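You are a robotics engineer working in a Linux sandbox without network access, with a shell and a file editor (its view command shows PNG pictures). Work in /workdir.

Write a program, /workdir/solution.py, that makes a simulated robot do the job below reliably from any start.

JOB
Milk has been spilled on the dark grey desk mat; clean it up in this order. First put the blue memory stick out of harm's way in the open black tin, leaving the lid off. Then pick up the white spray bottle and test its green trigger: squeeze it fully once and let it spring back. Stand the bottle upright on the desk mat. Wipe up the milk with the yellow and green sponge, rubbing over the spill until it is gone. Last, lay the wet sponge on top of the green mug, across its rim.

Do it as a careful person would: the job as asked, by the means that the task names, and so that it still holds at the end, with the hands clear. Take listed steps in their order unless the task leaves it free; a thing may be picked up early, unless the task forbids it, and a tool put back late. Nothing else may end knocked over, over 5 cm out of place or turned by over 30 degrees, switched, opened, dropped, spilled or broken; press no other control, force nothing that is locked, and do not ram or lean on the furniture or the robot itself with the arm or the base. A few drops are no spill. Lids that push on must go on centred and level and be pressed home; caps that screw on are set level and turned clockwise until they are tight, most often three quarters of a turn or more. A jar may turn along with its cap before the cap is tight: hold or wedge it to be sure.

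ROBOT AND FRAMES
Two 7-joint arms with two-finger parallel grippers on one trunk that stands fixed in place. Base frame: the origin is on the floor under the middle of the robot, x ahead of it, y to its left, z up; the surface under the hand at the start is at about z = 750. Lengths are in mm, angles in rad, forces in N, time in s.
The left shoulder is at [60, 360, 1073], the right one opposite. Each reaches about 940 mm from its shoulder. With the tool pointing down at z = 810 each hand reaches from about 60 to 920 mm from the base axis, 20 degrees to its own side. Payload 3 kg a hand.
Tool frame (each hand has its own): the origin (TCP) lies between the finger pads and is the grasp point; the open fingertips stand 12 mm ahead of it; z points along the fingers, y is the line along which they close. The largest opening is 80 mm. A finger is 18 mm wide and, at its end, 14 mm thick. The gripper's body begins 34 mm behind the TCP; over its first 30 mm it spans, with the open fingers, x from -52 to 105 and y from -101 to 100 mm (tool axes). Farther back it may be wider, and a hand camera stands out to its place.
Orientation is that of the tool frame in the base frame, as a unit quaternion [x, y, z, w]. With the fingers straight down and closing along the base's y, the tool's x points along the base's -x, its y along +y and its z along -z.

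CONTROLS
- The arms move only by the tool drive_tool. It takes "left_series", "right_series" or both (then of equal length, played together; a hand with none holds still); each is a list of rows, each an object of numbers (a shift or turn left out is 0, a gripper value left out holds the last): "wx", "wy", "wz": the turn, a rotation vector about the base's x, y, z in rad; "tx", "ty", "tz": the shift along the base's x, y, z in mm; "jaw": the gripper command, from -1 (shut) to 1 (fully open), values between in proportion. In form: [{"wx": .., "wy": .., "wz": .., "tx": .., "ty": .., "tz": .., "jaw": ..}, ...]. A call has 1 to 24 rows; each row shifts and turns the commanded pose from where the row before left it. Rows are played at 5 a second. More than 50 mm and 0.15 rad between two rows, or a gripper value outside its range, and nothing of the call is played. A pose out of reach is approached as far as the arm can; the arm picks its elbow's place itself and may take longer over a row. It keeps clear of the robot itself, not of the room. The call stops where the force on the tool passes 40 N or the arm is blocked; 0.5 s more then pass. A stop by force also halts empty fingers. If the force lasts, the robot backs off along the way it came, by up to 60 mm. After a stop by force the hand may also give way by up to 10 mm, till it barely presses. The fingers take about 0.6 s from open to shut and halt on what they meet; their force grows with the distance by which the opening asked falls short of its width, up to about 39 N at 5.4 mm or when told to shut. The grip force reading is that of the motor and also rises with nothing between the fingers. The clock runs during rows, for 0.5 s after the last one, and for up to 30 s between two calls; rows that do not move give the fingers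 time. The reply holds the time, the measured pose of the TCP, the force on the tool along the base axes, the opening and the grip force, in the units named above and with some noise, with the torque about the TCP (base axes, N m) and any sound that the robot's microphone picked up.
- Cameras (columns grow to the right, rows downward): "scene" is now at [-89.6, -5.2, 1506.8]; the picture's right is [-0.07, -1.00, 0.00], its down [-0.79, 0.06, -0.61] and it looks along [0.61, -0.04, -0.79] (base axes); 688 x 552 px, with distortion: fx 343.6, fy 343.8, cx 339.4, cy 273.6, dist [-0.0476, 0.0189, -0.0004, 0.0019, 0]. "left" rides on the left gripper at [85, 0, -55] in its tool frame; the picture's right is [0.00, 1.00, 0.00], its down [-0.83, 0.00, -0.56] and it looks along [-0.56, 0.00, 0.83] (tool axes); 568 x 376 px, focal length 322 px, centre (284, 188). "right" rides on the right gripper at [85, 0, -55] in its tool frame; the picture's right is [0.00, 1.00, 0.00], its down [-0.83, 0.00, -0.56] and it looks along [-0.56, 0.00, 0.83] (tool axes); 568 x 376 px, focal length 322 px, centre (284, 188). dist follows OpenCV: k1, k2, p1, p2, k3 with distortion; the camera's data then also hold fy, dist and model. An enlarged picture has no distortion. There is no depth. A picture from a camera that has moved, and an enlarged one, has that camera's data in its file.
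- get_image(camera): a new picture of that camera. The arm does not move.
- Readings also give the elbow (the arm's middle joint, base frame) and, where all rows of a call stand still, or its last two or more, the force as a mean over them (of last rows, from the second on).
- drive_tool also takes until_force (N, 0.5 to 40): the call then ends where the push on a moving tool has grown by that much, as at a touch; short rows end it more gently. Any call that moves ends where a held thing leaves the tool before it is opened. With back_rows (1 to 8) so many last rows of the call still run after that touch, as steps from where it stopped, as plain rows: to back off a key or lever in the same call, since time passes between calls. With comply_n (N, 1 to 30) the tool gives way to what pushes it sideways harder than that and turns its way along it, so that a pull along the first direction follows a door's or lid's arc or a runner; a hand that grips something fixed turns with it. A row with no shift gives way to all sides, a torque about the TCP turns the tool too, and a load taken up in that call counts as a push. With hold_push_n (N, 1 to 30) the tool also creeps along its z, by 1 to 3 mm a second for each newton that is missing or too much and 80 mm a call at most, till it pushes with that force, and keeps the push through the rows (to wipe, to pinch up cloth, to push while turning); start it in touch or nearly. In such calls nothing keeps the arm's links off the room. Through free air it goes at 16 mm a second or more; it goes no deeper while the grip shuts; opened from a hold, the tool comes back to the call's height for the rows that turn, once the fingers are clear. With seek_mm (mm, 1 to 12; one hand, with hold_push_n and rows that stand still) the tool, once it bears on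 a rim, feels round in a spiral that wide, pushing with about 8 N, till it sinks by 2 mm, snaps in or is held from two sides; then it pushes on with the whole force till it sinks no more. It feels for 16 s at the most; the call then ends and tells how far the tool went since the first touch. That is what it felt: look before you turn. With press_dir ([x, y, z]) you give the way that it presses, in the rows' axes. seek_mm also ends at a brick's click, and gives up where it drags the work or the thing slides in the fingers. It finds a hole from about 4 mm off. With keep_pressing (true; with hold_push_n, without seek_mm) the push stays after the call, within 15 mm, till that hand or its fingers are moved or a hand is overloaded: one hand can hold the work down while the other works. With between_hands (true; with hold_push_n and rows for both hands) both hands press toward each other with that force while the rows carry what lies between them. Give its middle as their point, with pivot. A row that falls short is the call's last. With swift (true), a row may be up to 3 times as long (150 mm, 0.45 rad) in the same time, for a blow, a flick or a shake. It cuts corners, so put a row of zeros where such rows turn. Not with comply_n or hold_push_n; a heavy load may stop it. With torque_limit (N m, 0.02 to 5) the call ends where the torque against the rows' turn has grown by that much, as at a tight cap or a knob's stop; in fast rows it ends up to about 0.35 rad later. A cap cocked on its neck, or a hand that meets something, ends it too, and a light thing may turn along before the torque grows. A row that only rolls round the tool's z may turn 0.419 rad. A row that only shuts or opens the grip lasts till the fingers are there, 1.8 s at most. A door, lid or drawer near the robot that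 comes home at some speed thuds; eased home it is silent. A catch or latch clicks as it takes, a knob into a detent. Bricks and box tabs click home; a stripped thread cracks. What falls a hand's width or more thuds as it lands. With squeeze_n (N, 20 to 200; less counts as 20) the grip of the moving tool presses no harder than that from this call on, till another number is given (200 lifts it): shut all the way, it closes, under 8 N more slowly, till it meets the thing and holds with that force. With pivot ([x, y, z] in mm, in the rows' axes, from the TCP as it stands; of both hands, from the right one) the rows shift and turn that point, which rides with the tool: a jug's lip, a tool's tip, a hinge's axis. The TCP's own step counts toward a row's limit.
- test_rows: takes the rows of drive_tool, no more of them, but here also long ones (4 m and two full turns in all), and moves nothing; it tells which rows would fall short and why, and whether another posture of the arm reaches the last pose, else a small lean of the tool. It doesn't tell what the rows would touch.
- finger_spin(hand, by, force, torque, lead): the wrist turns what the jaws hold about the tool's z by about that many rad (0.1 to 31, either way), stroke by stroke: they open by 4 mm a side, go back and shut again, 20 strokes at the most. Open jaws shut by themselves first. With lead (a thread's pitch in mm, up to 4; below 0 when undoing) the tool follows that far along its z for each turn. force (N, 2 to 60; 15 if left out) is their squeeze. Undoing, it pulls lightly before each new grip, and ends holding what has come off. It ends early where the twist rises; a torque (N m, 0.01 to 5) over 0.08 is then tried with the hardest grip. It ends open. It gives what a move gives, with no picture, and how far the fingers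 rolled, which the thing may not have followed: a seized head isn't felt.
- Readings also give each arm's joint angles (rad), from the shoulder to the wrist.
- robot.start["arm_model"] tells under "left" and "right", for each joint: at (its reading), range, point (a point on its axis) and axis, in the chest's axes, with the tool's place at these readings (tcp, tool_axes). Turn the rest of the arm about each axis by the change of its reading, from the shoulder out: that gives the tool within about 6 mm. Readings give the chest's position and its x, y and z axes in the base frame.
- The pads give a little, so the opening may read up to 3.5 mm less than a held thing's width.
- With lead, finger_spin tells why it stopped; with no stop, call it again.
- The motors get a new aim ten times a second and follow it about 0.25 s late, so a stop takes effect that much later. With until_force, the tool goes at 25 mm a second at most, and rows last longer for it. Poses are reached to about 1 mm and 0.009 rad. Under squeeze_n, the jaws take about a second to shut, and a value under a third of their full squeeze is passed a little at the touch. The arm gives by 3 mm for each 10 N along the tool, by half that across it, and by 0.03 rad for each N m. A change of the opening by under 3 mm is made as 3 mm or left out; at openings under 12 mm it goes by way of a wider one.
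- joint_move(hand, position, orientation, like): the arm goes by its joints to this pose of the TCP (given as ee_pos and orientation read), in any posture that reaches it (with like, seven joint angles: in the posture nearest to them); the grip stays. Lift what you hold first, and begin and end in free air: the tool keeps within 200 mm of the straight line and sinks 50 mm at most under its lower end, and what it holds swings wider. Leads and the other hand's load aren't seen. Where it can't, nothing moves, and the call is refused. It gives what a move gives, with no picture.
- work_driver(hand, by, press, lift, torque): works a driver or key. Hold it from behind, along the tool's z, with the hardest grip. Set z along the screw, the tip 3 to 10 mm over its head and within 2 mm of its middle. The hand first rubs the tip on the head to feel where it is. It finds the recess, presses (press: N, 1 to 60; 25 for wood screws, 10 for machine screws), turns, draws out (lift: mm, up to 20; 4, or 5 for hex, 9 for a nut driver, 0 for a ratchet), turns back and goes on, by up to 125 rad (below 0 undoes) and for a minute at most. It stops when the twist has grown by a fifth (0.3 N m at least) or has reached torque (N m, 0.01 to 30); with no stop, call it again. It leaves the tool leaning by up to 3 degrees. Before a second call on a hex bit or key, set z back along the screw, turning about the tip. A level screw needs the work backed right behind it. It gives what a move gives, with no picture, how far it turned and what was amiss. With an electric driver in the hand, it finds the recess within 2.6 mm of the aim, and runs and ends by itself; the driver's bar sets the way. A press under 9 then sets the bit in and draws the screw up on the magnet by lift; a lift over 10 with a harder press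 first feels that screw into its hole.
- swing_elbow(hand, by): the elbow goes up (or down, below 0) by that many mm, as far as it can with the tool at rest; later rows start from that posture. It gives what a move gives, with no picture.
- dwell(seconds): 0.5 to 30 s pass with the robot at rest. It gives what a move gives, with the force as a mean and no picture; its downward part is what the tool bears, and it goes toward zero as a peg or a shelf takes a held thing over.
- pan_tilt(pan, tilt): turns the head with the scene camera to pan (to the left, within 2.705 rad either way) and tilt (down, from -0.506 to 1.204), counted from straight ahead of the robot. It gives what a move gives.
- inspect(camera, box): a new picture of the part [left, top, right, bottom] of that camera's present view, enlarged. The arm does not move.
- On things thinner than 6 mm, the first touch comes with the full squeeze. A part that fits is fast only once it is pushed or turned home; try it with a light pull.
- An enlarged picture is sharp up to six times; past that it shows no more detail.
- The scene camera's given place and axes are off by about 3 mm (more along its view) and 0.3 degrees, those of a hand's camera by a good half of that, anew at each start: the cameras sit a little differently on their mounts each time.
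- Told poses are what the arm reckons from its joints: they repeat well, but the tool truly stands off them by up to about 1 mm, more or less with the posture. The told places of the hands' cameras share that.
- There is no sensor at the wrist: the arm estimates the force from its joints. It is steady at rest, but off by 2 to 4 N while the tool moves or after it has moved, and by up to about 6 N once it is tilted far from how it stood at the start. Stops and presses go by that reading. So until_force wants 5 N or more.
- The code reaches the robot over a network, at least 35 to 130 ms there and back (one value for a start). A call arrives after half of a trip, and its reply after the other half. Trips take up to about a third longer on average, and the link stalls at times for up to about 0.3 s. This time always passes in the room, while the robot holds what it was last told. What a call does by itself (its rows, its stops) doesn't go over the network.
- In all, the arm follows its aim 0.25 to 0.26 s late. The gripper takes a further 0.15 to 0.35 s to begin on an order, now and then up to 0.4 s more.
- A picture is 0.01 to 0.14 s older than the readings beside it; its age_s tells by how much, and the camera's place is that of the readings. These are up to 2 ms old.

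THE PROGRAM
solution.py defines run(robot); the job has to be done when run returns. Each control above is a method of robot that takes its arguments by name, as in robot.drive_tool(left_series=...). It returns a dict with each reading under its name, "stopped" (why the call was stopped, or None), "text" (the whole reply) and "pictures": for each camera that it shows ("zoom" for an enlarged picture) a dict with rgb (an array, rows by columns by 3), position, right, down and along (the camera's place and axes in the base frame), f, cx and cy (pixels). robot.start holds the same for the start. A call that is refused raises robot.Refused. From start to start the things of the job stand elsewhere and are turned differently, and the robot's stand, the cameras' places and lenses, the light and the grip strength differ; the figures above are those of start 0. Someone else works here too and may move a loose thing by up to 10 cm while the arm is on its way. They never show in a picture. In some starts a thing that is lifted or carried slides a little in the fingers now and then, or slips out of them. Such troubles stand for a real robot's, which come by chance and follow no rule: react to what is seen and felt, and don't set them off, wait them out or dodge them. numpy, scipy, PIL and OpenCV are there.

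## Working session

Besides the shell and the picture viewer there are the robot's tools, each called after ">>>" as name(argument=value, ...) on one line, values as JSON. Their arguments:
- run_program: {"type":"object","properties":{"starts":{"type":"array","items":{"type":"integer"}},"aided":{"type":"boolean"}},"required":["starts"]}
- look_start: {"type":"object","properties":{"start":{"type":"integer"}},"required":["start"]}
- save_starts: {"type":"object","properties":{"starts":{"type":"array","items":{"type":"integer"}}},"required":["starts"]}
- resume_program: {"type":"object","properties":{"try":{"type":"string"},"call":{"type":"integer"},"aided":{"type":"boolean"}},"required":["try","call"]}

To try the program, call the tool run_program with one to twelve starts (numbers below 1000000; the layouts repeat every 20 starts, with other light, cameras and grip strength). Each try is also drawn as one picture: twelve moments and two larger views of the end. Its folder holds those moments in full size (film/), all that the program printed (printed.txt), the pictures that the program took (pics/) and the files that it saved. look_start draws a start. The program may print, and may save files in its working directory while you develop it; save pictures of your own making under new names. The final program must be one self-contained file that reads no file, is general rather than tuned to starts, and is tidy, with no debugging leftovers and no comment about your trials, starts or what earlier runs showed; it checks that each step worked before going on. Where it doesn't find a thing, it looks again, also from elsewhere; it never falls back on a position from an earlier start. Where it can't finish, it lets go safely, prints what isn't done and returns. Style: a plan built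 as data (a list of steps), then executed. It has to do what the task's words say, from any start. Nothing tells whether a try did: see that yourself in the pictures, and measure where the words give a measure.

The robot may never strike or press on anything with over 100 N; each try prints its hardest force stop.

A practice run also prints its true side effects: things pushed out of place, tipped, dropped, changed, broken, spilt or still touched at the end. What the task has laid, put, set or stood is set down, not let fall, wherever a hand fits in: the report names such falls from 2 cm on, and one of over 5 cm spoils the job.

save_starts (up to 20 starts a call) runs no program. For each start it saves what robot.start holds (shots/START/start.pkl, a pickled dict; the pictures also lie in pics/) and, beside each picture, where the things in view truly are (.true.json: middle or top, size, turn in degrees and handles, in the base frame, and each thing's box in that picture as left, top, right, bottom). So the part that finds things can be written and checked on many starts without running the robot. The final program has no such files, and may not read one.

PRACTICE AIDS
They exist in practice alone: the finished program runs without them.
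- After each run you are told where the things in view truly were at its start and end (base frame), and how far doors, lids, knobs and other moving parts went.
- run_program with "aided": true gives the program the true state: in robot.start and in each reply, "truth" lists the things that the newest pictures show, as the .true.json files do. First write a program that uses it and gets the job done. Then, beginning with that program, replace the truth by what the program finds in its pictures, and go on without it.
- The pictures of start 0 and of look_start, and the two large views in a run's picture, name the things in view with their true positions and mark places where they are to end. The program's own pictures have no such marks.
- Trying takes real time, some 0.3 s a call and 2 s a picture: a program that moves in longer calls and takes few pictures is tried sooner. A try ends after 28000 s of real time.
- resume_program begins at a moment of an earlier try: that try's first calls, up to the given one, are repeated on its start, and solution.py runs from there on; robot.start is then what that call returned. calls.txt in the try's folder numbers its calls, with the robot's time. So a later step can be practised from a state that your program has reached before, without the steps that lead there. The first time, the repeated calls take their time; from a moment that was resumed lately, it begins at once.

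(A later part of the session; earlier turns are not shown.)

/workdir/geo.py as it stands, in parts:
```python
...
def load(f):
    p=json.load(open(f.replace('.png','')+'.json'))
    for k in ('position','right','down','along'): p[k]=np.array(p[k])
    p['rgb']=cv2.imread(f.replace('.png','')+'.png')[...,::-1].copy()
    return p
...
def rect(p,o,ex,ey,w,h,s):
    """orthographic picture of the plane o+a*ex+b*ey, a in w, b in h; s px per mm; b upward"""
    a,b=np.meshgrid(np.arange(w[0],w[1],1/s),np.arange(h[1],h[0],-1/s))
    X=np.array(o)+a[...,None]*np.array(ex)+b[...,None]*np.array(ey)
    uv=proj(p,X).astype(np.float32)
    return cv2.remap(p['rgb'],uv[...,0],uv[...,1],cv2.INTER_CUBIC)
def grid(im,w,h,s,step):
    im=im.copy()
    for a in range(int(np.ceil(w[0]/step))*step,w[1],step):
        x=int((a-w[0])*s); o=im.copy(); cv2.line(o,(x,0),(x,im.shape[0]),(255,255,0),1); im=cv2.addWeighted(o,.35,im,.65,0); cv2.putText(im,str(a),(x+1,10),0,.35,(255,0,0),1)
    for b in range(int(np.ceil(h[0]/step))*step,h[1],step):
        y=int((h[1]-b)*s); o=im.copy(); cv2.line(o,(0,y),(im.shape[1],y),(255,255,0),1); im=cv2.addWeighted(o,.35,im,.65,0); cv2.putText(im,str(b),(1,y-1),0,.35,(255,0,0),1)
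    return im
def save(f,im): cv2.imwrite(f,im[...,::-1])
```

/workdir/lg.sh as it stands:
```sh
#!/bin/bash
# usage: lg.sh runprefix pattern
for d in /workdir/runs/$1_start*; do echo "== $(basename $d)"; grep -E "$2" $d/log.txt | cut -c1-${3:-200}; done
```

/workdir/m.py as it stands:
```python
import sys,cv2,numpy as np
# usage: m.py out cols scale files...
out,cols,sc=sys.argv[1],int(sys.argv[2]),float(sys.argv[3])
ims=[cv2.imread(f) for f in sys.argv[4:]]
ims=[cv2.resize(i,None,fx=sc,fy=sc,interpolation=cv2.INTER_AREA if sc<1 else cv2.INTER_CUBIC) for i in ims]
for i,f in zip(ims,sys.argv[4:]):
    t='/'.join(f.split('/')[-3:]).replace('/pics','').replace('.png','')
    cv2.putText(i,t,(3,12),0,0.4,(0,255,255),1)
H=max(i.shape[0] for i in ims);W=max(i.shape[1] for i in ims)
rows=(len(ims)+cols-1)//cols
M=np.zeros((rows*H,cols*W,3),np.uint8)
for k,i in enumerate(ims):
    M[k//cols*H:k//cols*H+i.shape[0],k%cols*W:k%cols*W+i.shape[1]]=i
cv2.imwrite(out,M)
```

>>> run_program(starts=[3,4,7,9,10,13], aided=true)

```text
start 3: the program ran to its end; ended at 144 s after 114 calls; force stops 0; side effects: none; picture: runs/014_start3/film.png
truly, at the start (base frame, mm): memory stick middle [748.0, -667.0, 754.0], turned 165.0 degrees; tin middle [591.0, -737.0, 758.0], turned 120.0 degrees; spray bottle middle [543.0, -479.0, 885.0], turned -30.0 degrees; spray bottle trigger middle [511.0, -460.0, 975.0], turned to -0.0 degrees (shut 0.0, open 20.0); desk mat middle [654.0, 114.0, 752.0], turned -90.0 degrees; sponge middle [700.0, -280.0, 770.0]; mug middle [729.0, -391.0, 797.0], turned -172.0 degrees; computer mouse middle [626.0, -167.0, 774.0], turned -88.0 degrees; left mouse button middle [661.0, -157.0, 781.0], slid to -0.0 (shut 0.0,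 open 1.0); mouse wheel middle [662.0, -171.0, 782.0], turned to -0.0 degrees (shut 0.0, open 360.0); tin lid middle [510.0, -730.0, 751.0], turned -90.0 degrees; right mouse button middle [662.0, -185.0, 779.0], slid to -0.0 (shut 0.0, open 1.0); number pad full stop key middle [700.0, -38.0, 777.0], slid to -0.0 (shut 0.0, open 4.0); number pad zero key middle [697.0, -9.0, 777.0], slid to -0.0 (shut 0.0, open 4.0); right arrow key middle [694.0, 24.0, 777.0], slid to -0.0 (shut 0.0, open 4.0); down arrow key middle [692.0, 43.0, 777.0], slid to -0.0 (shut 0.0, open 4.0)
truly, at the end (base frame, mm): memory stick middle [583.0, -724.0, 758.0], turned -150.0 degrees; tin middle [591.0, -737.0, 758.0], turned 120.0 degrees; spray bottle middle [564.0, 20.0, 889.0], turned 0.0 degrees; spray bottle trigger middle [528.0, 20.0, 979.0], turned to -0.0 degrees (shut 0.0, open 20.0); desk mat middle [654.0, 114.0, 752.0], turned -90.0 degrees; sponge middle [748.0, -388.0, 861.0]; mug middle [729.0, -391.0, 797.0], turned -172.0 degrees; monitor power key middle [895.0, -316.0, 1027.0], slid to -0.0 (shut 0.0, open 2.0); tablet cord middle [877.0, -309.0, 832.0]; drive cord middle [912.0, -527.0, 846.0]; external drive middle [976.0, -400.0, 853.0], turned -90.0 degrees; pen middle [896.0, -173.0, 912.0], turned -2.0 degrees; drive plug middle [804.0, -576.0, 781.0], turned -167.0 degrees; tablet plug middle [757.0, -587.0, 781.0], turned -167.0 degrees; usb hub middle [767.0, -585.0, 762.0], turned -167.0 degrees; right mouse button middle [662.0, -185.0, 779.0], slid to -0.0 (shut 0.0, open 1.0)
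truly, parts that move: spray bottle trigger turns from 0 (shut) to 20 (open) degrees: -0 at the start, -0 to 20 on the way, -0 at the end; left mouse button slides from 0 (shut) to 1 (open) mm: -0 at the start, -0 to -0 on the way, -0 at the end; mouse wheel turns from 0 (shut) to 360 (open) degrees: -0 at the start, -0 to -0 on the way, -0 at the end; right mouse button slides from 0 (shut) to 1 (open) mm: -0 at the start, -0 to -0 on the way, -0 at the end; number pad full stop key slides from 0 (shut) to 4 (open) mm: -0 at the start, -0 to -0 on the way, -0 at the end; number pad zero key slides from 0 (shut) to 4 (open) mm: -0 at the start, -0 to -0 on the way, -0 at the end; right arrow key slides from 0 (shut) to 4 (open) mm: -0 at the start, -0 to -0 on the way, -0 at the end; down arrow key slides from 0 (shut) to 4 (open) mm: -0 at the start, -0 to -0 on the way, -0 at the end
done 144.0

start 4: the program ran to its end; ended at 156 s after 116 calls; force stops 0; side effects: none; picture: runs/014_start4/film.png
truly, at the start (base frame, mm): memory stick middle [698.0, -667.0, 754.0], turned 165.0 degrees; tin middle [493.0, -601.0, 758.0], turned -2.0 degrees; spray bottle middle [471.0, -468.0, 885.0], turned -96.0 degrees; spray bottle trigger middle [475.0, -431.0, 975.0], turned to -0.0 degrees (shut 0.0, open 20.0); desk mat middle [604.0, 114.0, 752.0], turned -90.0 degrees; sponge middle [650.0, -280.0, 770.0]; mug middle [682.0, -466.0, 797.0], turned -170.0 degrees; tin lid middle [460.0, -730.0, 751.0], turned -90.0 degrees; computer mouse middle [576.0, -167.0, 774.0], turned -88.0 degrees; left mouse button middle [611.0, -157.0, 781.0], slid to -0.0 (shut 0.0, open 1.0); mouse wheel middle [612.0, -171.0, 782.0], turned to -0.0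 degrees (shut 0.0, open 360.0); right mouse button middle [612.0, -185.0, 779.0], slid to -0.0 (shut 0.0, open 1.0); number pad full stop key middle [650.0, -38.0, 777.0], slid to -0.0 (shut 0.0, open 4.0); number pad zero key middle [647.0, -9.0, 777.0], slid to -0.0 (shut 0.0, open 4.0); right arrow key middle [644.0, 24.0, 777.0], slid to -0.0 (shut 0.0, open 4.0); number pad enter key middle [661.0, -56.0, 777.0], slid to -0.0 (shut 0.0, open 4.0)
truly, at the end (base frame, mm): memory stick middle [505.0, -601.0, 758.0], turned 90.0 degrees; tin middle [493.0, -600.0, 758.0], turned -2.0 degrees; spray bottle middle [516.0, 20.0, 889.0], turned 0.0 degrees; spray bottle trigger middle [479.0, 20.0, 979.0], turned to -0.0 degrees (shut 0.0, open 20.0); desk mat middle [604.0, 114.0, 752.0], turned -90.0 degrees; sponge middle [700.0, -463.0, 861.0]; mug middle [682.0, -466.0, 797.0], turned -170.0 degrees; drive cord middle [862.0, -527.0, 846.0]; monitor power key middle [845.0, -316.0, 1027.0], slid to -0.0 (shut 0.0, open 2.0); tablet plug middle [707.0, -587.0, 781.0], turned -167.0 degrees; drive plug middle [754.0, -576.0, 781.0], turned -167.0 degrees; usb hub middle [717.0, -585.0, 762.0], turned -167.0 degrees; tablet cord middle [827.0, -309.0, 832.0]; external drive middle [926.0, -400.0, 853.0], turned -90.0 degrees; memory stick middle [651.0, -653.0, 754.0], turned 172.0 degrees; tuner power key middle [734.0, -690.0, 768.0], slid to -0.0 (shut 0.0, open 2.0)
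truly, parts that move: spray bottle trigger turns from 0 (shut) to 20 (open) degrees: -0 at the start, -0 to 19.5 on the way, -0 at the end; left mouse button slides from 0 (shut) to 1 (open) mm: -0 at the start, -0 to -0 on the way, -0 at the end; mouse wheel turns from 0 (shut) to 360 (open) degrees: -0 at the start, -0 to -0 on the way, -0 at the end; right mouse button slides from 0 (shut) to 1 (open) mm: -0 at the start, -0 to -0 on the way, -0 at the end; number pad full stop key slides from 0 (shut) to 4 (open) mm: -0 at the start, -0 to -0 on the way, -0 at the end; number pad zero key slides from 0 (shut) to 4 (open) mm: -0 at the start, -0 to -0 on the way, -0 at the end; right arrow key slides from 0 (shut) to 4 (open) mm: -0 at the start, -0 to -0 on the way, -0 at the end; number pad enter key slides from 0 (shut) to 4 (open) mm: -0 at the start, -0 to -0 on the way, -0 at the end
done 155.8

start 7: the program ran to its end; ended at 151 s after 116 calls; force stops 0; side effects: none; picture: runs/014_start7/film.png
truly, at the start (base frame, mm): memory stick middle [598.0, -717.0, 754.0], turned 165.0 degrees; tin middle [428.0, -633.0, 758.0], turned 57.0 degrees; spray bottle middle [458.0, -468.0, 885.0], turned 49.0 degrees; spray bottle trigger middle [434.0, -495.0, 975.0], turned to -0.0 degrees (shut 0.0, open 20.0); desk mat middle [504.0, 64.0, 752.0], turned -90.0 degrees; sponge middle [550.0, -330.0, 770.0]; mug middle [617.0, -522.0, 797.0], turned -87.0 degrees; tablet plug middle [607.0, -637.0, 781.0], turned -167.0 degrees; drive plug middle [654.0, -626.0, 781.0], turned -167.0 degrees; usb hub middle [617.0, -635.0, 762.0], turned -167.0 degrees; memory stick middle [551.0, -703.0, 754.0], turned 172.0 degrees; drive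 cord middle [762.0, -577.0, 846.0]; tablet cord middle [727.0, -359.0, 832.0]; network dongle middle [540.0, -761.0, 758.0], turned -38.0 degrees; tuner power key middle [634.0, -740.0, 768.0], slid to -0.0 (shut 0.0, open 2.0); right arrow key middle [544.0, -26.0, 777.0], slid to -0.0 (shut 0.0, open 4.0)
truly, at the end (base frame, mm): memory stick middle [428.0, -633.0, 758.0], turned 148.0 degrees; tin middle [428.0, -633.0, 758.0], turned 57.0 degrees; spray bottle middle [416.0, -28.0, 889.0], turned 0.0 degrees; spray bottle trigger middle [379.0, -28.0, 979.0], turned to -0.0 degrees (shut 0.0, open 20.0); desk mat middle [504.0, 64.0, 752.0], turned -90.0 degrees; sponge middle [617.0, -503.0, 861.0]; mug middle [617.0, -522.0, 797.0], turned -87.0 degrees; monitor power key middle [745.0, -366.0, 1027.0], slid to -0.0 (shut 0.0, open 2.0); drive cord middle [762.0, -577.0, 846.0]; drive plug middle [654.0, -626.0, 781.0], turned -167.0 degrees; tablet plug middle [607.0, -637.0, 781.0], turned -167.0 degrees; tablet cord middle [727.0, -359.0, 832.0]; usb hub middle [617.0, -635.0, 762.0], turned -167.0 degrees; external drive middle [826.0, -450.0, 853.0], turned -90.0 degrees; spare keyboard middle [794.0, -397.0, 763.0], turned -91.0 degrees; memory stick middle [551.0, -703.0, 754.0], turned 172.0 degrees
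truly, parts that move: spray bottle trigger turns from 0 (shut) to 20 (open) degrees: -0 at the start, -0 to 19.9 on the way, -0 at the end; tuner power key slides from 0 (shut) to 2 (open) mm: -0 at the start, -0 to -0 on the way, -0 at the end; right arrow key slides from 0 (shut) to 4 (open) mm: -0 at the start, -0 to -0 on the way, -0 at the end; control key slides from 0 (shut) to 4 (open) mm: -0 at the start, -0 to -0 on the way, -0 at the end; system key slides from 0 (shut) to 4 (open) mm: -0 at the start, -0 to -0 on the way, -0 at the end; alt key slides from 0 (shut) to 4 (open) mm: -0 at the start, -0 to -0 on the way, -0 at the end; shift key slides from 0 (shut) to 4 (open) mm: -0 at the start, -0 to -0 on the way, -0 at the end; letter z key slides from 0 (shut) to 4 (open) mm: -0 at the start, -0 to -0 on the way, -0 at the end
done 151.2

start 9: the program ran to its end; ended at 162 s after 116 calls; force stops 0; side effects: none; picture: runs/014_start9/film.png
truly, at the start (base frame, mm): memory stick middle [648.0, -717.0, 754.0], turned 165.0 degrees; tin middle [510.0, -786.0, 758.0], turned 87.0 degrees; spray bottle middle [455.0, -566.0, 885.0], turned 171.0 degrees; spray bottle trigger middle [492.0, -572.0, 975.0], turned to -0.0 degrees (shut 0.0, open 20.0); desk mat middle [554.0, 64.0, 752.0], turned -90.0 degrees; sponge middle [600.0, -330.0, 770.0]; mug middle [627.0, -522.0, 797.0], turned 5.0 degrees; tablet middle [834.0, 95.0, 1000.0], turned -90.0 degrees; down arrow key middle [592.0, -7.0, 777.0], slid to -0.0 (shut 0.0, open 4.0); left arrow key middle [590.0, 12.0, 777.0], slid to -0.0 (shut 0.0, open 4.0); right arrow key middle [594.0, -26.0, 777.0], slid to -0.0 (shut 0.0, open 4.0); up arrow key middle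 [611.0, -5.0, 777.0], slid to -0.0 (shut 0.0, open 4.0); second control key middle [588.0, 38.0, 777.0], slid to -0.0 (shut 0.0, open 4.0); number pad zero key middle [597.0, -59.0, 777.0], slid to -0.0 (shut 0.0, open 4.0); number pad one key middle [615.0, -48.0, 777.0], slid to -0.0 (shut 0.0, open 4.0); second shift key middle [606.0, 54.0, 777.0], slid to -0.0 (shut 0.0, open 4.0)
truly, at the end (base frame, mm): memory stick middle [510.0, -777.0, 758.0], turned -3.0 degrees; tin middle [510.0, -786.0, 758.0], turned 87.0 degrees; spray bottle middle [468.0, -37.0, 889.0], turned 0.0 degrees; spray bottle trigger middle [431.0, -36.0, 979.0], turned to -0.0 degrees (shut 0.0, open 20.0); desk mat middle [554.0, 64.0, 752.0], turned -90.0 degrees; sponge middle [609.0, -524.0, 861.0]; mug middle [627.0, -522.0, 797.0], turned 5.0 degrees; tablet plug middle [657.0, -637.0, 781.0], turned -167.0 degrees; drive plug middle [704.0, -626.0, 781.0], turned -167.0 degrees; usb hub middle [667.0, -635.0, 762.0], turned -167.0 degrees; drive cord middle [812.0, -577.0, 846.0]; monitor power key middle [795.0, -366.0, 1027.0], slid to -0.0 (shut 0.0, open 2.0); tablet cord middle [777.0, -359.0, 832.0]; memory stick middle [601.0, -703.0, 754.0], turned 172.0 degrees; external drive middle [876.0, -450.0, 853.0], turned -90.0 degrees; tuner power key middle [684.0, -740.0, 768.0], slid to -0.0 (shut 0.0, open 2.0)
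truly, parts that move: spray bottle trigger turns from 0 (shut) to 20 (open) degrees: -0 at the start, -0 to -0 on the way, -0 at the end; down arrow key slides from 0 (shut) to 4 (open) mm: -0 at the start, -0 to -0 on the way, -0 at the end; left arrow key slides from 0 (shut) to 4 (open) mm: -0 at the start, -0 to -0 on the way, -0 at the end; right arrow key slides from 0 (shut) to 4 (open) mm: -0 at the start, -0 to -0 on the way, -0 at the end; up arrow key slides from 0 (shut) to 4 (open) mm: -0 at the start, -0 to -0 on the way, -0 at the end; second control key slides from 0 (shut) to 4 (open) mm: -0 at the start, -0 to -0 on the way, -0 at the end; number pad zero key slides from 0 (shut) to 4 (open) mm: -0 at the start, -0 to -0 on the way, -0 at the end; number pad one key slides from 0 (shut) to 4 (open) mm: -0 at the start, -0 to -0 on the way, -0 at the end
done 162.2

start 10: the program ran to its end; ended at 144 s after 116 calls; force stops 0; side effects: none; picture: runs/014_start10/film.png
truly, at the start (base frame, mm): memory stick middle [648.0, -667.0, 754.0], turned 165.0 degrees; tin middle [461.0, -532.0, 758.0], turned 139.0 degrees; spray bottle middle [464.0, -405.0, 885.0], turned -36.0 degrees; spray bottle trigger middle [434.0, -383.0, 975.0], turned to -0.0 degrees (shut 0.0, open 20.0); desk mat middle [554.0, 114.0, 752.0], turned -90.0 degrees; sponge middle [600.0, -280.0, 770.0]; mug middle [609.0, -463.0, 797.0], turned 79.0 degrees; number pad full stop key middle [600.0, -38.0, 777.0], slid to -0.0 (shut 0.0, open 4.0); number pad zero key middle [597.0, -9.0, 777.0], slid to -0.0 (shut 0.0, open 4.0); left mouse button middle [561.0, -157.0, 781.0], slid to -0.0 (shut 0.0, open 1.0); number pad enter key middle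 [611.0, -56.0, 777.0], slid to -0.0 (shut 0.0, open 4.0); right arrow key middle [594.0, 24.0, 777.0], slid to -0.0 (shut 0.0, open 4.0); number pad three key middle [619.0, -36.0, 777.0], slid to -0.0 (shut 0.0, open 4.0); number pad two key middle [617.0, -17.0, 777.0], slid to -0.0 (shut 0.0, open 4.0); mouse wheel middle [562.0, -171.0, 782.0], turned to -0.0 degrees (shut 0.0, open 360.0); number pad one key middle [615.0, 2.0, 777.0], slid to -0.0 (shut 0.0, open 4.0)
truly, at the end (base frame, mm): memory stick middle [461.0, -532.0, 758.0], turned 50.0 degrees; tin middle [461.0, -532.0, 758.0], turned 139.0 degrees; spray bottle middle [466.0, 19.0, 889.0], turned 0.0 degrees; spray bottle trigger middle [429.0, 19.0, 979.0], turned to -0.0 degrees (shut 0.0, open 20.0); desk mat middle [554.0, 114.0, 752.0], turned -90.0 degrees; sponge middle [605.0, -482.0, 861.0]; mug middle [609.0, -463.0, 797.0], turned 79.0 degrees; tablet plug middle [657.0, -587.0, 781.0], turned -167.0 degrees; drive plug middle [704.0, -576.0, 781.0], turned -167.0 degrees; usb hub middle [667.0, -585.0, 762.0], turned -167.0 degrees; drive cord middle [812.0, -527.0, 846.0]; monitor power key middle [795.0, -316.0, 1027.0], slid to -0.0 (shut 0.0, open 2.0); memory stick middle [601.0, -653.0, 754.0], turned 172.0 degrees; tablet cord middle [777.0, -309.0, 832.0]; tuner power key middle [684.0, -690.0, 768.0], slid to -0.0 (shut 0.0, open 2.0); external drive middle [876.0, -400.0, 853.0], turned -90.0 degrees
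truly, parts that move: spray bottle trigger turns from 0 (shut) to 20 (open) degrees: -0 at the start, -0 to 20 on the way, -0 at the end; number pad full stop key slides from 0 (shut) to 4 (open) mm: -0 at the start, -0 to -0 on the way, -0 at the end; number pad zero key slides from 0 (shut) to 4 (open) mm: -0 at the start, -0 to -0 on the way, -0 at the end; left mouse button slides from 0 (shut) to 1 (open) mm: -0 at the start, -0 to -0 on the way, -0 at the end; number pad enter key slides from 0 (shut) to 4 (open) mm: -0 at the start, -0 to -0 on the way, -0 at the end; right arrow key slides from 0 (shut) to 4 (open) mm: -0 at the start, -0 to -0 on the way, -0 at the end; number pad three key slides from 0 (shut) to 4 (open) mm: -0 at the start, -0 to -0 on the way, -0 at the end; number pad two key slides from 0 (shut) to 4 (open) mm: -0 at the start, -0 to -0 on the way, -0 at the end
done 143.7

start 13: the program ran to its end; ended at 150 s after 115 calls; force stops 0; side effects: none; picture: runs/014_start13/film.png
truly, at the start (base frame, mm): memory stick middle [648.0, -667.0, 754.0], turned 165.0 degrees; tin middle [414.0, -581.0, 758.0], turned 99.0 degrees; spray bottle middle [510.0, -488.0, 885.0], turned -109.0 degrees; spray bottle trigger middle [522.0, -453.0, 975.0], turned to -0.0 degrees (shut 0.0, open 20.0); desk mat middle [554.0, 114.0, 752.0], turned -90.0 degrees; sponge middle [600.0, -280.0, 770.0]; mug middle [647.0, -470.0, 797.0], turned 175.0 degrees; left mouse button middle [561.0, -157.0, 781.0], slid to -0.0 (shut 0.0, open 1.0); mouse wheel middle [562.0, -171.0, 782.0], turned to -0.0 degrees (shut 0.0, open 360.0); right mouse button middle [562.0, -185.0, 779.0], slid to -0.0 (shut 0.0, open 1.0);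 computer mouse middle [526.0, -167.0, 774.0], turned -88.0 degrees; number pad enter key middle [611.0, -56.0, 777.0], slid to -0.0 (shut 0.0, open 4.0); number pad full stop key middle [600.0, -38.0, 777.0], slid to -0.0 (shut 0.0, open 4.0); number pad three key middle [619.0, -36.0, 777.0], slid to -0.0 (shut 0.0, open 4.0); number pad zero key middle [597.0, -9.0, 777.0], slid to -0.0 (shut 0.0, open 4.0); number pad two key middle [617.0, -17.0, 777.0], slid to -0.0 (shut 0.0, open 4.0)
truly, at the end (base frame, mm): memory stick middle [704.0, -620.0, 759.0], turned 96.0 degrees; tin middle [414.0, -581.0, 758.0], turned 99.0 degrees; spray bottle middle [465.0, 21.0, 889.0], turned 0.0 degrees; spray bottle trigger middle [428.0, 21.0, 979.0], turned to -0.0 degrees (shut 0.0, open 20.0); desk mat middle [554.0, 114.0, 752.0], turned -90.0 degrees; sponge middle [666.0, -472.0, 861.0]; mug middle [647.0, -470.0, 797.0], turned 175.0 degrees; drive cord middle [812.0, -527.0, 846.0]; monitor power key middle [795.0, -316.0, 1027.0], slid to -0.0 (shut 0.0, open 2.0); drive plug middle [704.0, -576.0, 781.0], turned -167.0 degrees; tablet plug middle [657.0, -587.0, 781.0], turned -167.0 degrees; usb hub middle [667.0, -585.0, 762.0], turned -167.0 degrees; tablet cord middle [777.0, -309.0, 832.0]; external drive middle [876.0, -400.0, 853.0], turned -90.0 degrees; memory stick middle [601.0, -653.0, 754.0], turned 172.0 degrees; tuner power key middle [684.0, -690.0, 768.0], slid to -0.0 (shut 0.0, open 2.0)
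truly, parts that move: spray bottle trigger turns from 0 (shut) to 20 (open) degrees: -0 at the start, -0 to 20 on the way, -0 at the end; left mouse button slides from 0 (shut) to 1 (open) mm: -0 at the start, -0 to -0 on the way, -0 at the end; mouse wheel turns from 0 (shut) to 360 (open) degrees: -0 at the start, -0 to -0 on the way, -0 at the end; right mouse button slides from 0 (shut) to 1 (open) mm: -0 at the start, -0 to -0 on the way, -0 at the end; number pad enter key slides from 0 (shut) to 4 (open) mm: -0 at the start, -0 to -0 on the way, -0 at the end; number pad full stop key slides from 0 (shut) to 4 (open) mm: -0 at the start, -0 to -0 on the way, -0 at the end; number pad three key slides from 0 (shut) to 4 (open) mm: -0 at the start, -0 to -0 on the way, -0 at the end; number pad zero key slides from 0 (shut) to 4 (open) mm: -0 at the start, -0 to -0 on the way, -0 at the end
done 149.4
```

```bash
cd /workdir && sed -n '4,24p' runs/014_start13/log.txt | cut -c1-170; echo; sed -n '/^bottle/,/^sponge/p' runs/014_start9/log.txt | cut -c1-190; ./lg.sh 014 'squeeze|choose.*-1\.[89]|down' 120; python - <<'EOF'
import pickle
for st in (3,4,7,9,10,13):
  S=pickle.load(open(f'/workdir/runs/014_start{st}/shots.pkl','rb'))
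  print(st,[ (t['centre'],t['yaw']) for s in S for t in s['truth'] if t['name']=='pocket tuner' and s['tag'] in('hover_stick','held_stick') and s['cam']=='right'])
EOF
```

```text
    stick 9
    choose 0 5.35 [-0.46  0.59  0.    1.78 -0.    0.77 -1.77]
    travel 1
    at [ 650.6 -652.3  764.1] [ 650.43 -652.12  764.  ]
    grip 17.3 23.3
    STOP 19 drive_tool stopped in row 4 (right hand): the held thing left the tool; the commanded pose is now the measured one [ 650.  -652.4  862.5] 0.0 17.7
    MOVED held_stick stick [ 647. -667.  750.] -> [ 704. -620.  755.] 0.1 tilt 90 tcp [ 649.9 -652.   863.9]
    grip 0.0 18.2
    choose 19 35.34 [-1.61  0.17  0.95  2.53 -0.04  0.64  0.78]
    travel 1
    grip 0.0 18.4
    at [ 418.5 -609.2  769.8] [ 418.45 -609.07  770.4 ]
    open 21.9
    bottle 30
    choose 1 154.58 [-0.28 -0.25 -0.    2.3  -0.    1.09  1.62]
    travel 3
    grip 24.0 22.7
    lift [0.5, -0.7, -10.7]
    MOVED held_bottle bottle [ 509.19 -490.36  750.  ] -> [ 509.19 -490.36  771.  ] 1.24 tilt 0 tcp [ 508.7 -490.5 1020.8]
    way [[ 430.22 -354.43  772.58    1.48]
 [ 396.16  -99.7   773.36    2.12]

== 014_start10
    squeeze 51.7 19.0 [-0.9, 2.5, 2.2] [0.3, -1.1, -5.0]
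    down [ 470.4   20.  1004.7] [-1.5, 2.2, -6.6]
== 014_start13
    squeeze 50.8 18.7 [-1.8, -1.6, 2.4] [1.2, 1.2, -6.0]
    down [ 469.8   20.8 1004.6] [0.3, 1.8, -6.2]
== 014_start3
    squeeze 51.1 25.1 [-9.9, -5.0, -0.1] [0.9, 0.6, -2.2]
    down [ 570.2   19.5 1004.3] [-1.1, 0.1, -3.8]
== 014_start4
    squeeze 51.6 10.4 [-1.4, -1.5, -1.2] [1.5, 0.0, -5.7]
    down [ 521.4   19.9 1004. ] [0.6, 1.2, -4.2]
== 014_start7
    choose 0 5.35 [-0.56  0.54 -0.    1.87  0.    0.73 -1.87]
    squeeze 50.4 9.9 [-3.9, -1.3, -1.6] [1.3, 1.8, -8.4]
    down [ 419.4  -30.3 1004.2] [0.1, 0.5, -5.4]
== 014_start9
    choose 0 5.35 [-0.53  0.65  0.    1.67 -0.    0.82 -1.83]
    squeeze 48.8 3.7 [6.3, 21.1, -3.5] [-6.3, -22.4, -2.4]
    down [ 469.8  -30.3 1025.6] [2.8, -1.1, -5.0]
3 [([765.0, -725.0, 758.0], -118.0), ([765.0, -725.0, 758.0], -118.0)]
4 [([715.0, -725.0, 758.0], -118.0), ([715.0, -725.0, 758.0], -118.0)]
7 [([615.0, -775.0, 758.0], -118.0), ([615.0, -775.0, 758.0], -118.0)]
9 [([665.0, -775.0, 758.0], -118.0), ([665.0, -775.0, 758.0], -118.0)]
10 [([665.0, -725.0, 758.0], -118.0), ([665.0, -725.0, 758.0], -118.0)]
13 [([665.0, -725.0, 758.0], -118.0), ([665.0, -725.0, 758.0], -118.0)]
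```

```bash
cd /workdir && sed -n '/bottle [0-9]/,/sponge [0-9]/p' runs/014_start9/log.txt | cut -c1-190; cat > sh.py <<'EOF'
import pickle,glob,numpy as np,cv2
def shots(d):
    S=pickle.load(open(d+'/shots.pkl','rb')); F=sorted(f for f in glob.glob(d+'/pics/*.png') if not f.split('/')[-1].startswith('000'))
    assert len(F)>=len(S),(d,len(F),len(S))
    for s,f in zip(S,F): s['file']=f
    return S
def pic(s):
    p=dict(s['pic']); p['rgb']=cv2.imread(s['file'])[...,::-1].copy(); return p
if __name__=='__main__':
    import sys
    # sh.py dirs-glob tag[:cam] ...
    for d in sorted(glob.glob('runs/'+sys.argv[1])):
        for s in shots(d):
            if s['tag'] in sys.argv[2:] or s['tag']+':'+s['cam'] in sys.argv[2:]: print(s['file'])
EOF
python m.py viz/a.png 3 0.8 $(python sh.py 014_start13 hover_stick:right low_stick grip_stick held_stick) $(python sh.py 014_start9 held_bottle carried_bottle:right trigger_far trigger_near trigger_at trigger_in) $(python sh.py 014_start10 trigger_far trigger_in)
```

```text
    bottle 31
    choose 0 175.84 [-0.48 -0.33 -0.    2.37 -0.    1.1  -0.33]
    travel 3
    grip 23.9 43.7
    lift [0.5, 0.6, -1.4]
    way [[ 411.75 -409.42  774.37    7.17]
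 [ 402.72 -127.73  775.34    8.5 ]
 [ 470.    -30.    776.      9.42]]
    carry [ 411.6 -410.  1024.5] [-0.15 -0.55  0.01  2.73  0.01  0.96 -1.02] 23.9 [2.6, 0.3, -5.3]
    carry [ 402.6 -128.5 1025.8] [ 0.39 -0.35  0.2   2.56  0.1   0.93 -1.69] 23.9 [1.3, 0.2, -5.2]
    carry [ 469.5  -30.1 1026.8] [ 0.49 -0.02  0.19  2.21  0.    0.94 -2.45] 23.9 [0.1, -0.2, -7.5]
    MOVED carried_bottle bottle [ 451.53 -565.61  750.  ] -> [471.5  -30.04 756.  ] 3.12 tilt 0 tcp [ 469.5  -30.1 1026.8]
    [ 0.32  0.14 -0.12  2.56  1.76  1.5  -2.7 ] True
    travel 1
    MOVED trigger_at bottle [471.5 -32.  756. ] -> [473.5  -49.09 755.  ] 3.11 tilt 4 tcp [ 472.3  -39.2 1025.7]
    squeeze 48.8 3.7 [6.3, 21.1, -3.5] [-6.3, -22.4, -2.4]
    MOVED trigger_in bottle [473.5  -49.09 755.  ] -> [468.5  -48.09 755.  ] 3.11 tilt 4 tcp [ 469.1  -38.1 1025.9]
    [('spray bottle', None, 4), ('spray bottle trigger', -0.0, None)]
    MOVED trigger_out bottle [468.5  -48.09 755.  ] -> [470.5 -33.  756. ] 3.14 tilt 1 tcp [ 469.6  -30.3 1026.7]
    [('spray bottle', None, 1), ('spray bottle trigger', -0.0, None)]
    STOP 61 drive_tool stopped in row 2 (right hand): the force on the tool changed by as much as was asked; the commanded pose now lies on the row's line, as far along as the tool got [ 469
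    down [ 469.8  -30.3 1025.6] [2.8, -1.1, -5.0]
    MOVED stood bottle [470.5 -33.  756. ] -> [470.5 -37.  754. ] 3.14 tilt 0 tcp [ 469.2  -30.3 1115.4]
    sponge 65
```

View /workdir/viz/a.png

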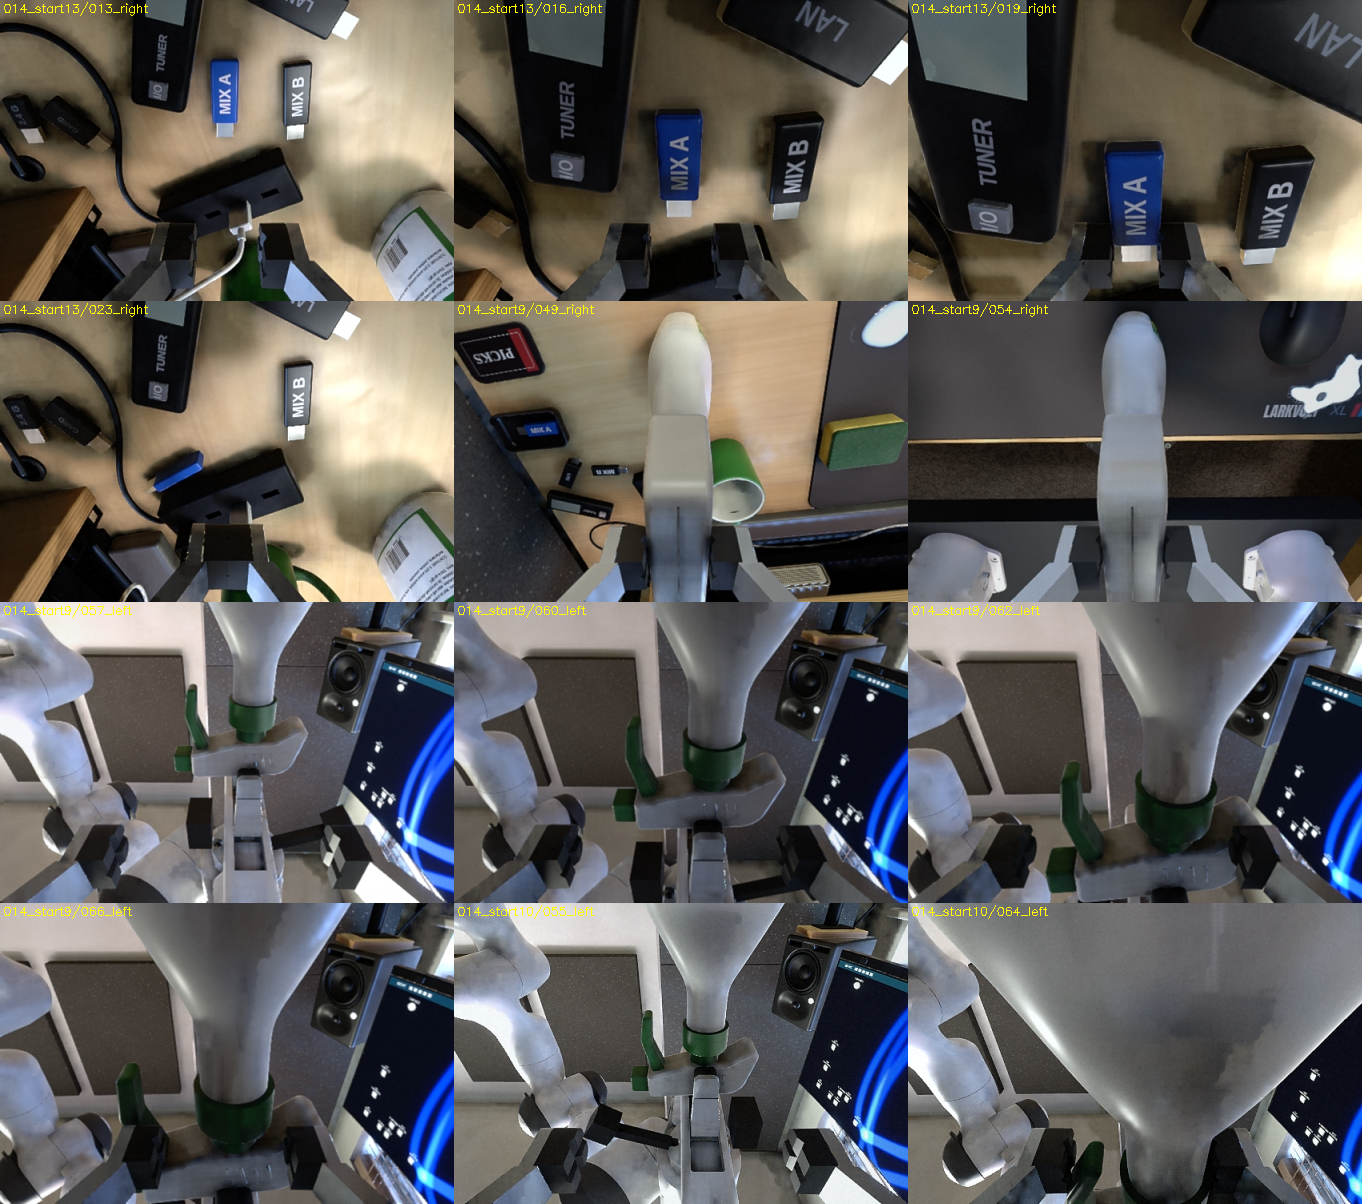

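```bash
cd /workdir && python m.py viz/a.png 3 0.8 $(python sh.py '01[34]_start*' survey:right) && python m.py viz/b.png 3 0.62 $(python sh.py '014_start*' surveyzoom) $(python sh.py '013_start[256]' survey:scene); python -c "
from sh import *
s=shots('runs/014_start3')[2]; print(s['pic'],pic(s)['rgb'].shape)"
```

```text
{'position': array([ -93.3,  -43.2, 1519.8]), 'right': array([-0.5221, -0.8529,  0.    ]), 'down': array([-0.5826,  0.3567, -0.7303]), 'along': array([ 0.6228, -0.3813, -0.6831]), 'f': 860.8, 'cx': 259.5, 'cy': 246.4, 'age_s': 0.037} (548, 688, 3)
```

View /workdir/viz/a.png

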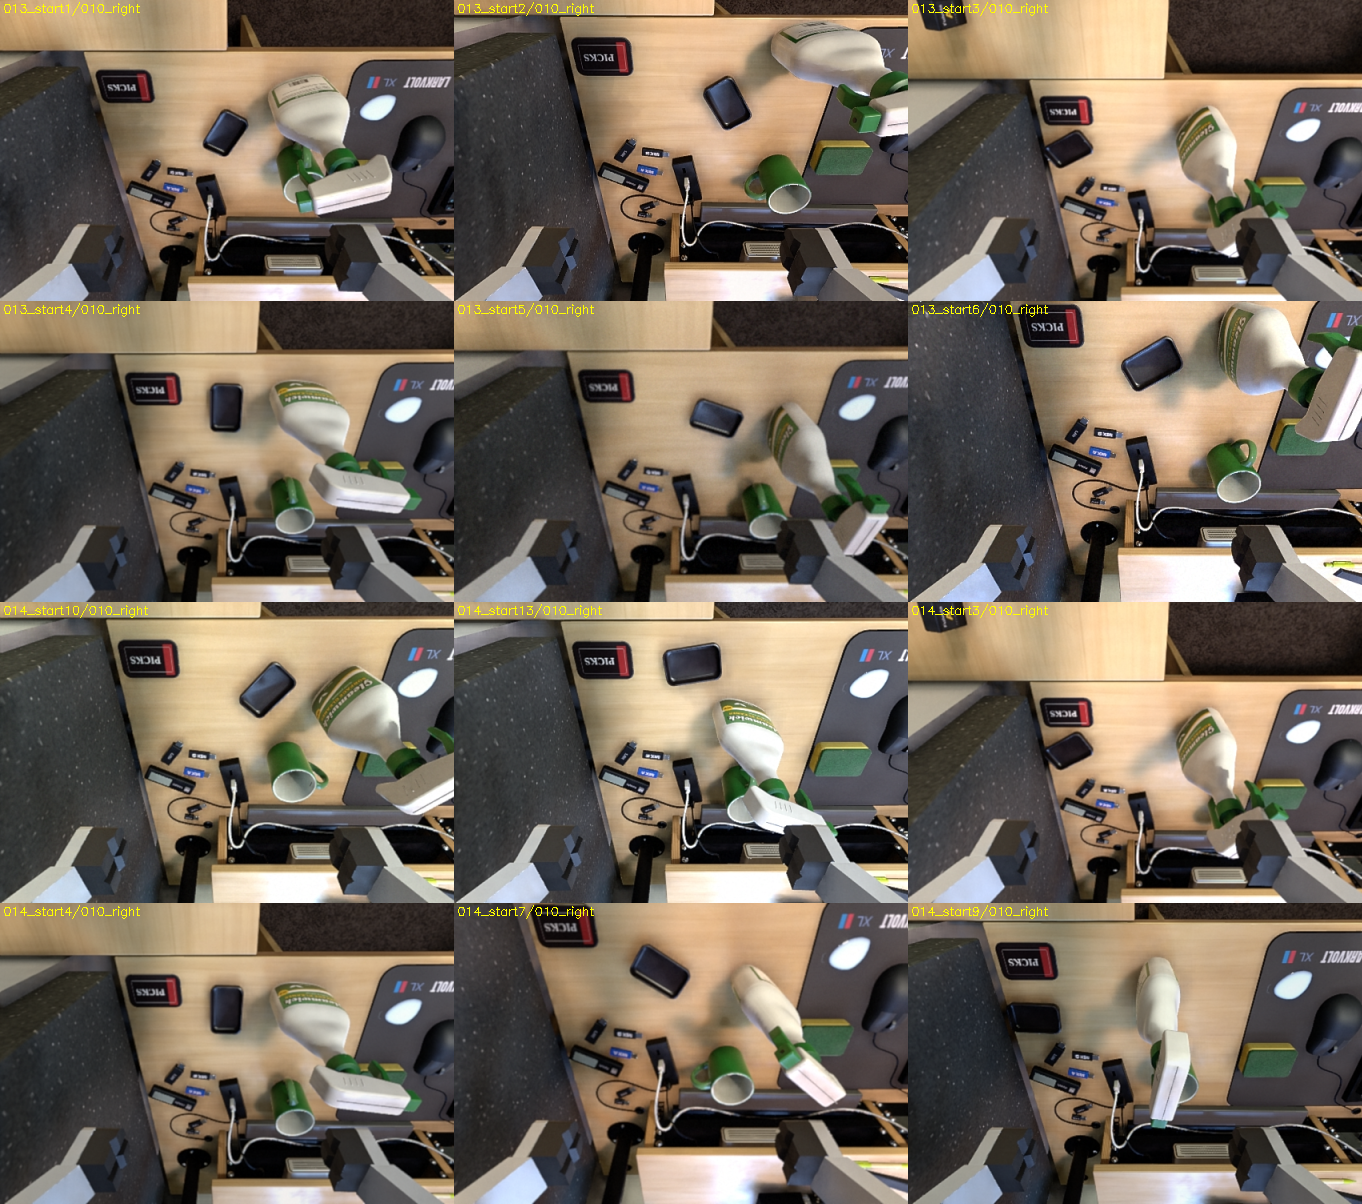

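View /workdir/viz/b.png

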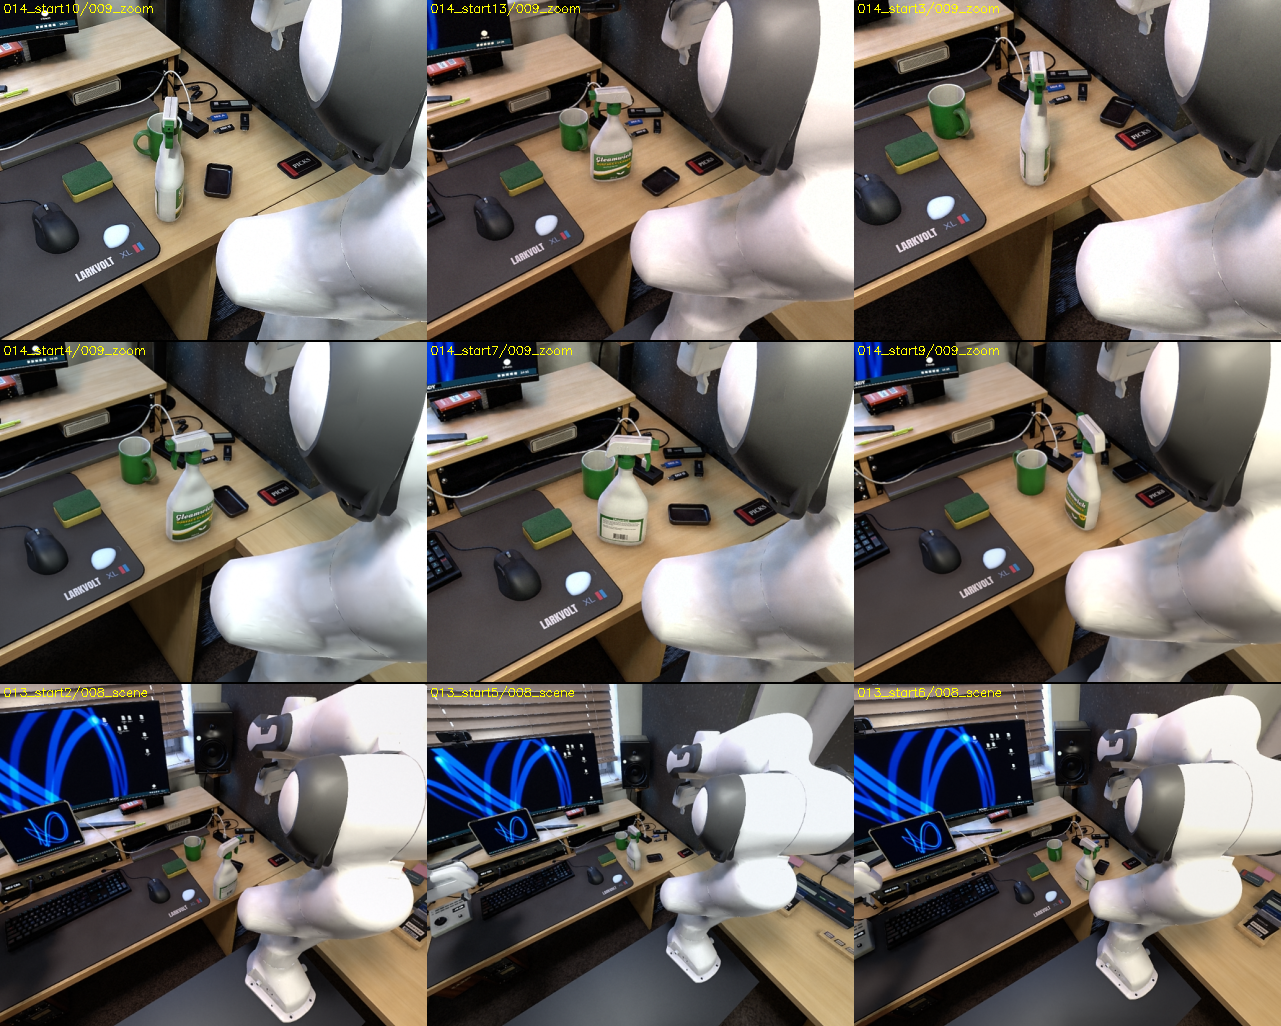

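```bash
cd /workdir && cat > t7.py <<'EOF'
from geo import *
from sh import *
S=shots('runs/014_start10'); ims=[]
s=[s for s in S if s['tag']=='trigger_far'][0]; p=pic(s); pos,yaw=s['known']['bottle']; print(pos,yaw,s['read']['right_ee_pos'])
o=np.array(s['read']['right_ee_pos'])-(0,0,250)
for dy in (0,12):
    im=rect(p,o+(0,dy,0),(-1,0,0),(0,0,1),(-55,70),(150,285),5); im=np.clip(im*1.6,0,255).astype(np.uint8)
    ims.append(grid(im,(-55,70),(150,285),5,10))
S=shots('runs/014_start7'); s=[s for s in S if s['tag']=='surveyzoom'][0]; p=pic(s); pos,yaw=s['known']['bottle']
im=rect(p,pos,(np.cos(yaw),np.sin(yaw),0),(0,0,1),(-70,70),(-30,240),2.5); ims.append(grid(im,(-70,70),(-30,240),2.5,20))
save('viz/a.png',np.hstack(ims))
EOF
python t7.py; python m.py viz/b.png 3 0.7 $(python sh.py '014_start[347]' hover_bottle:right low_bottle stood:right)
```

```text
[469.5  20.  775. ] 3.141592653589793 [470.4, 20.5, 1025.3]
```

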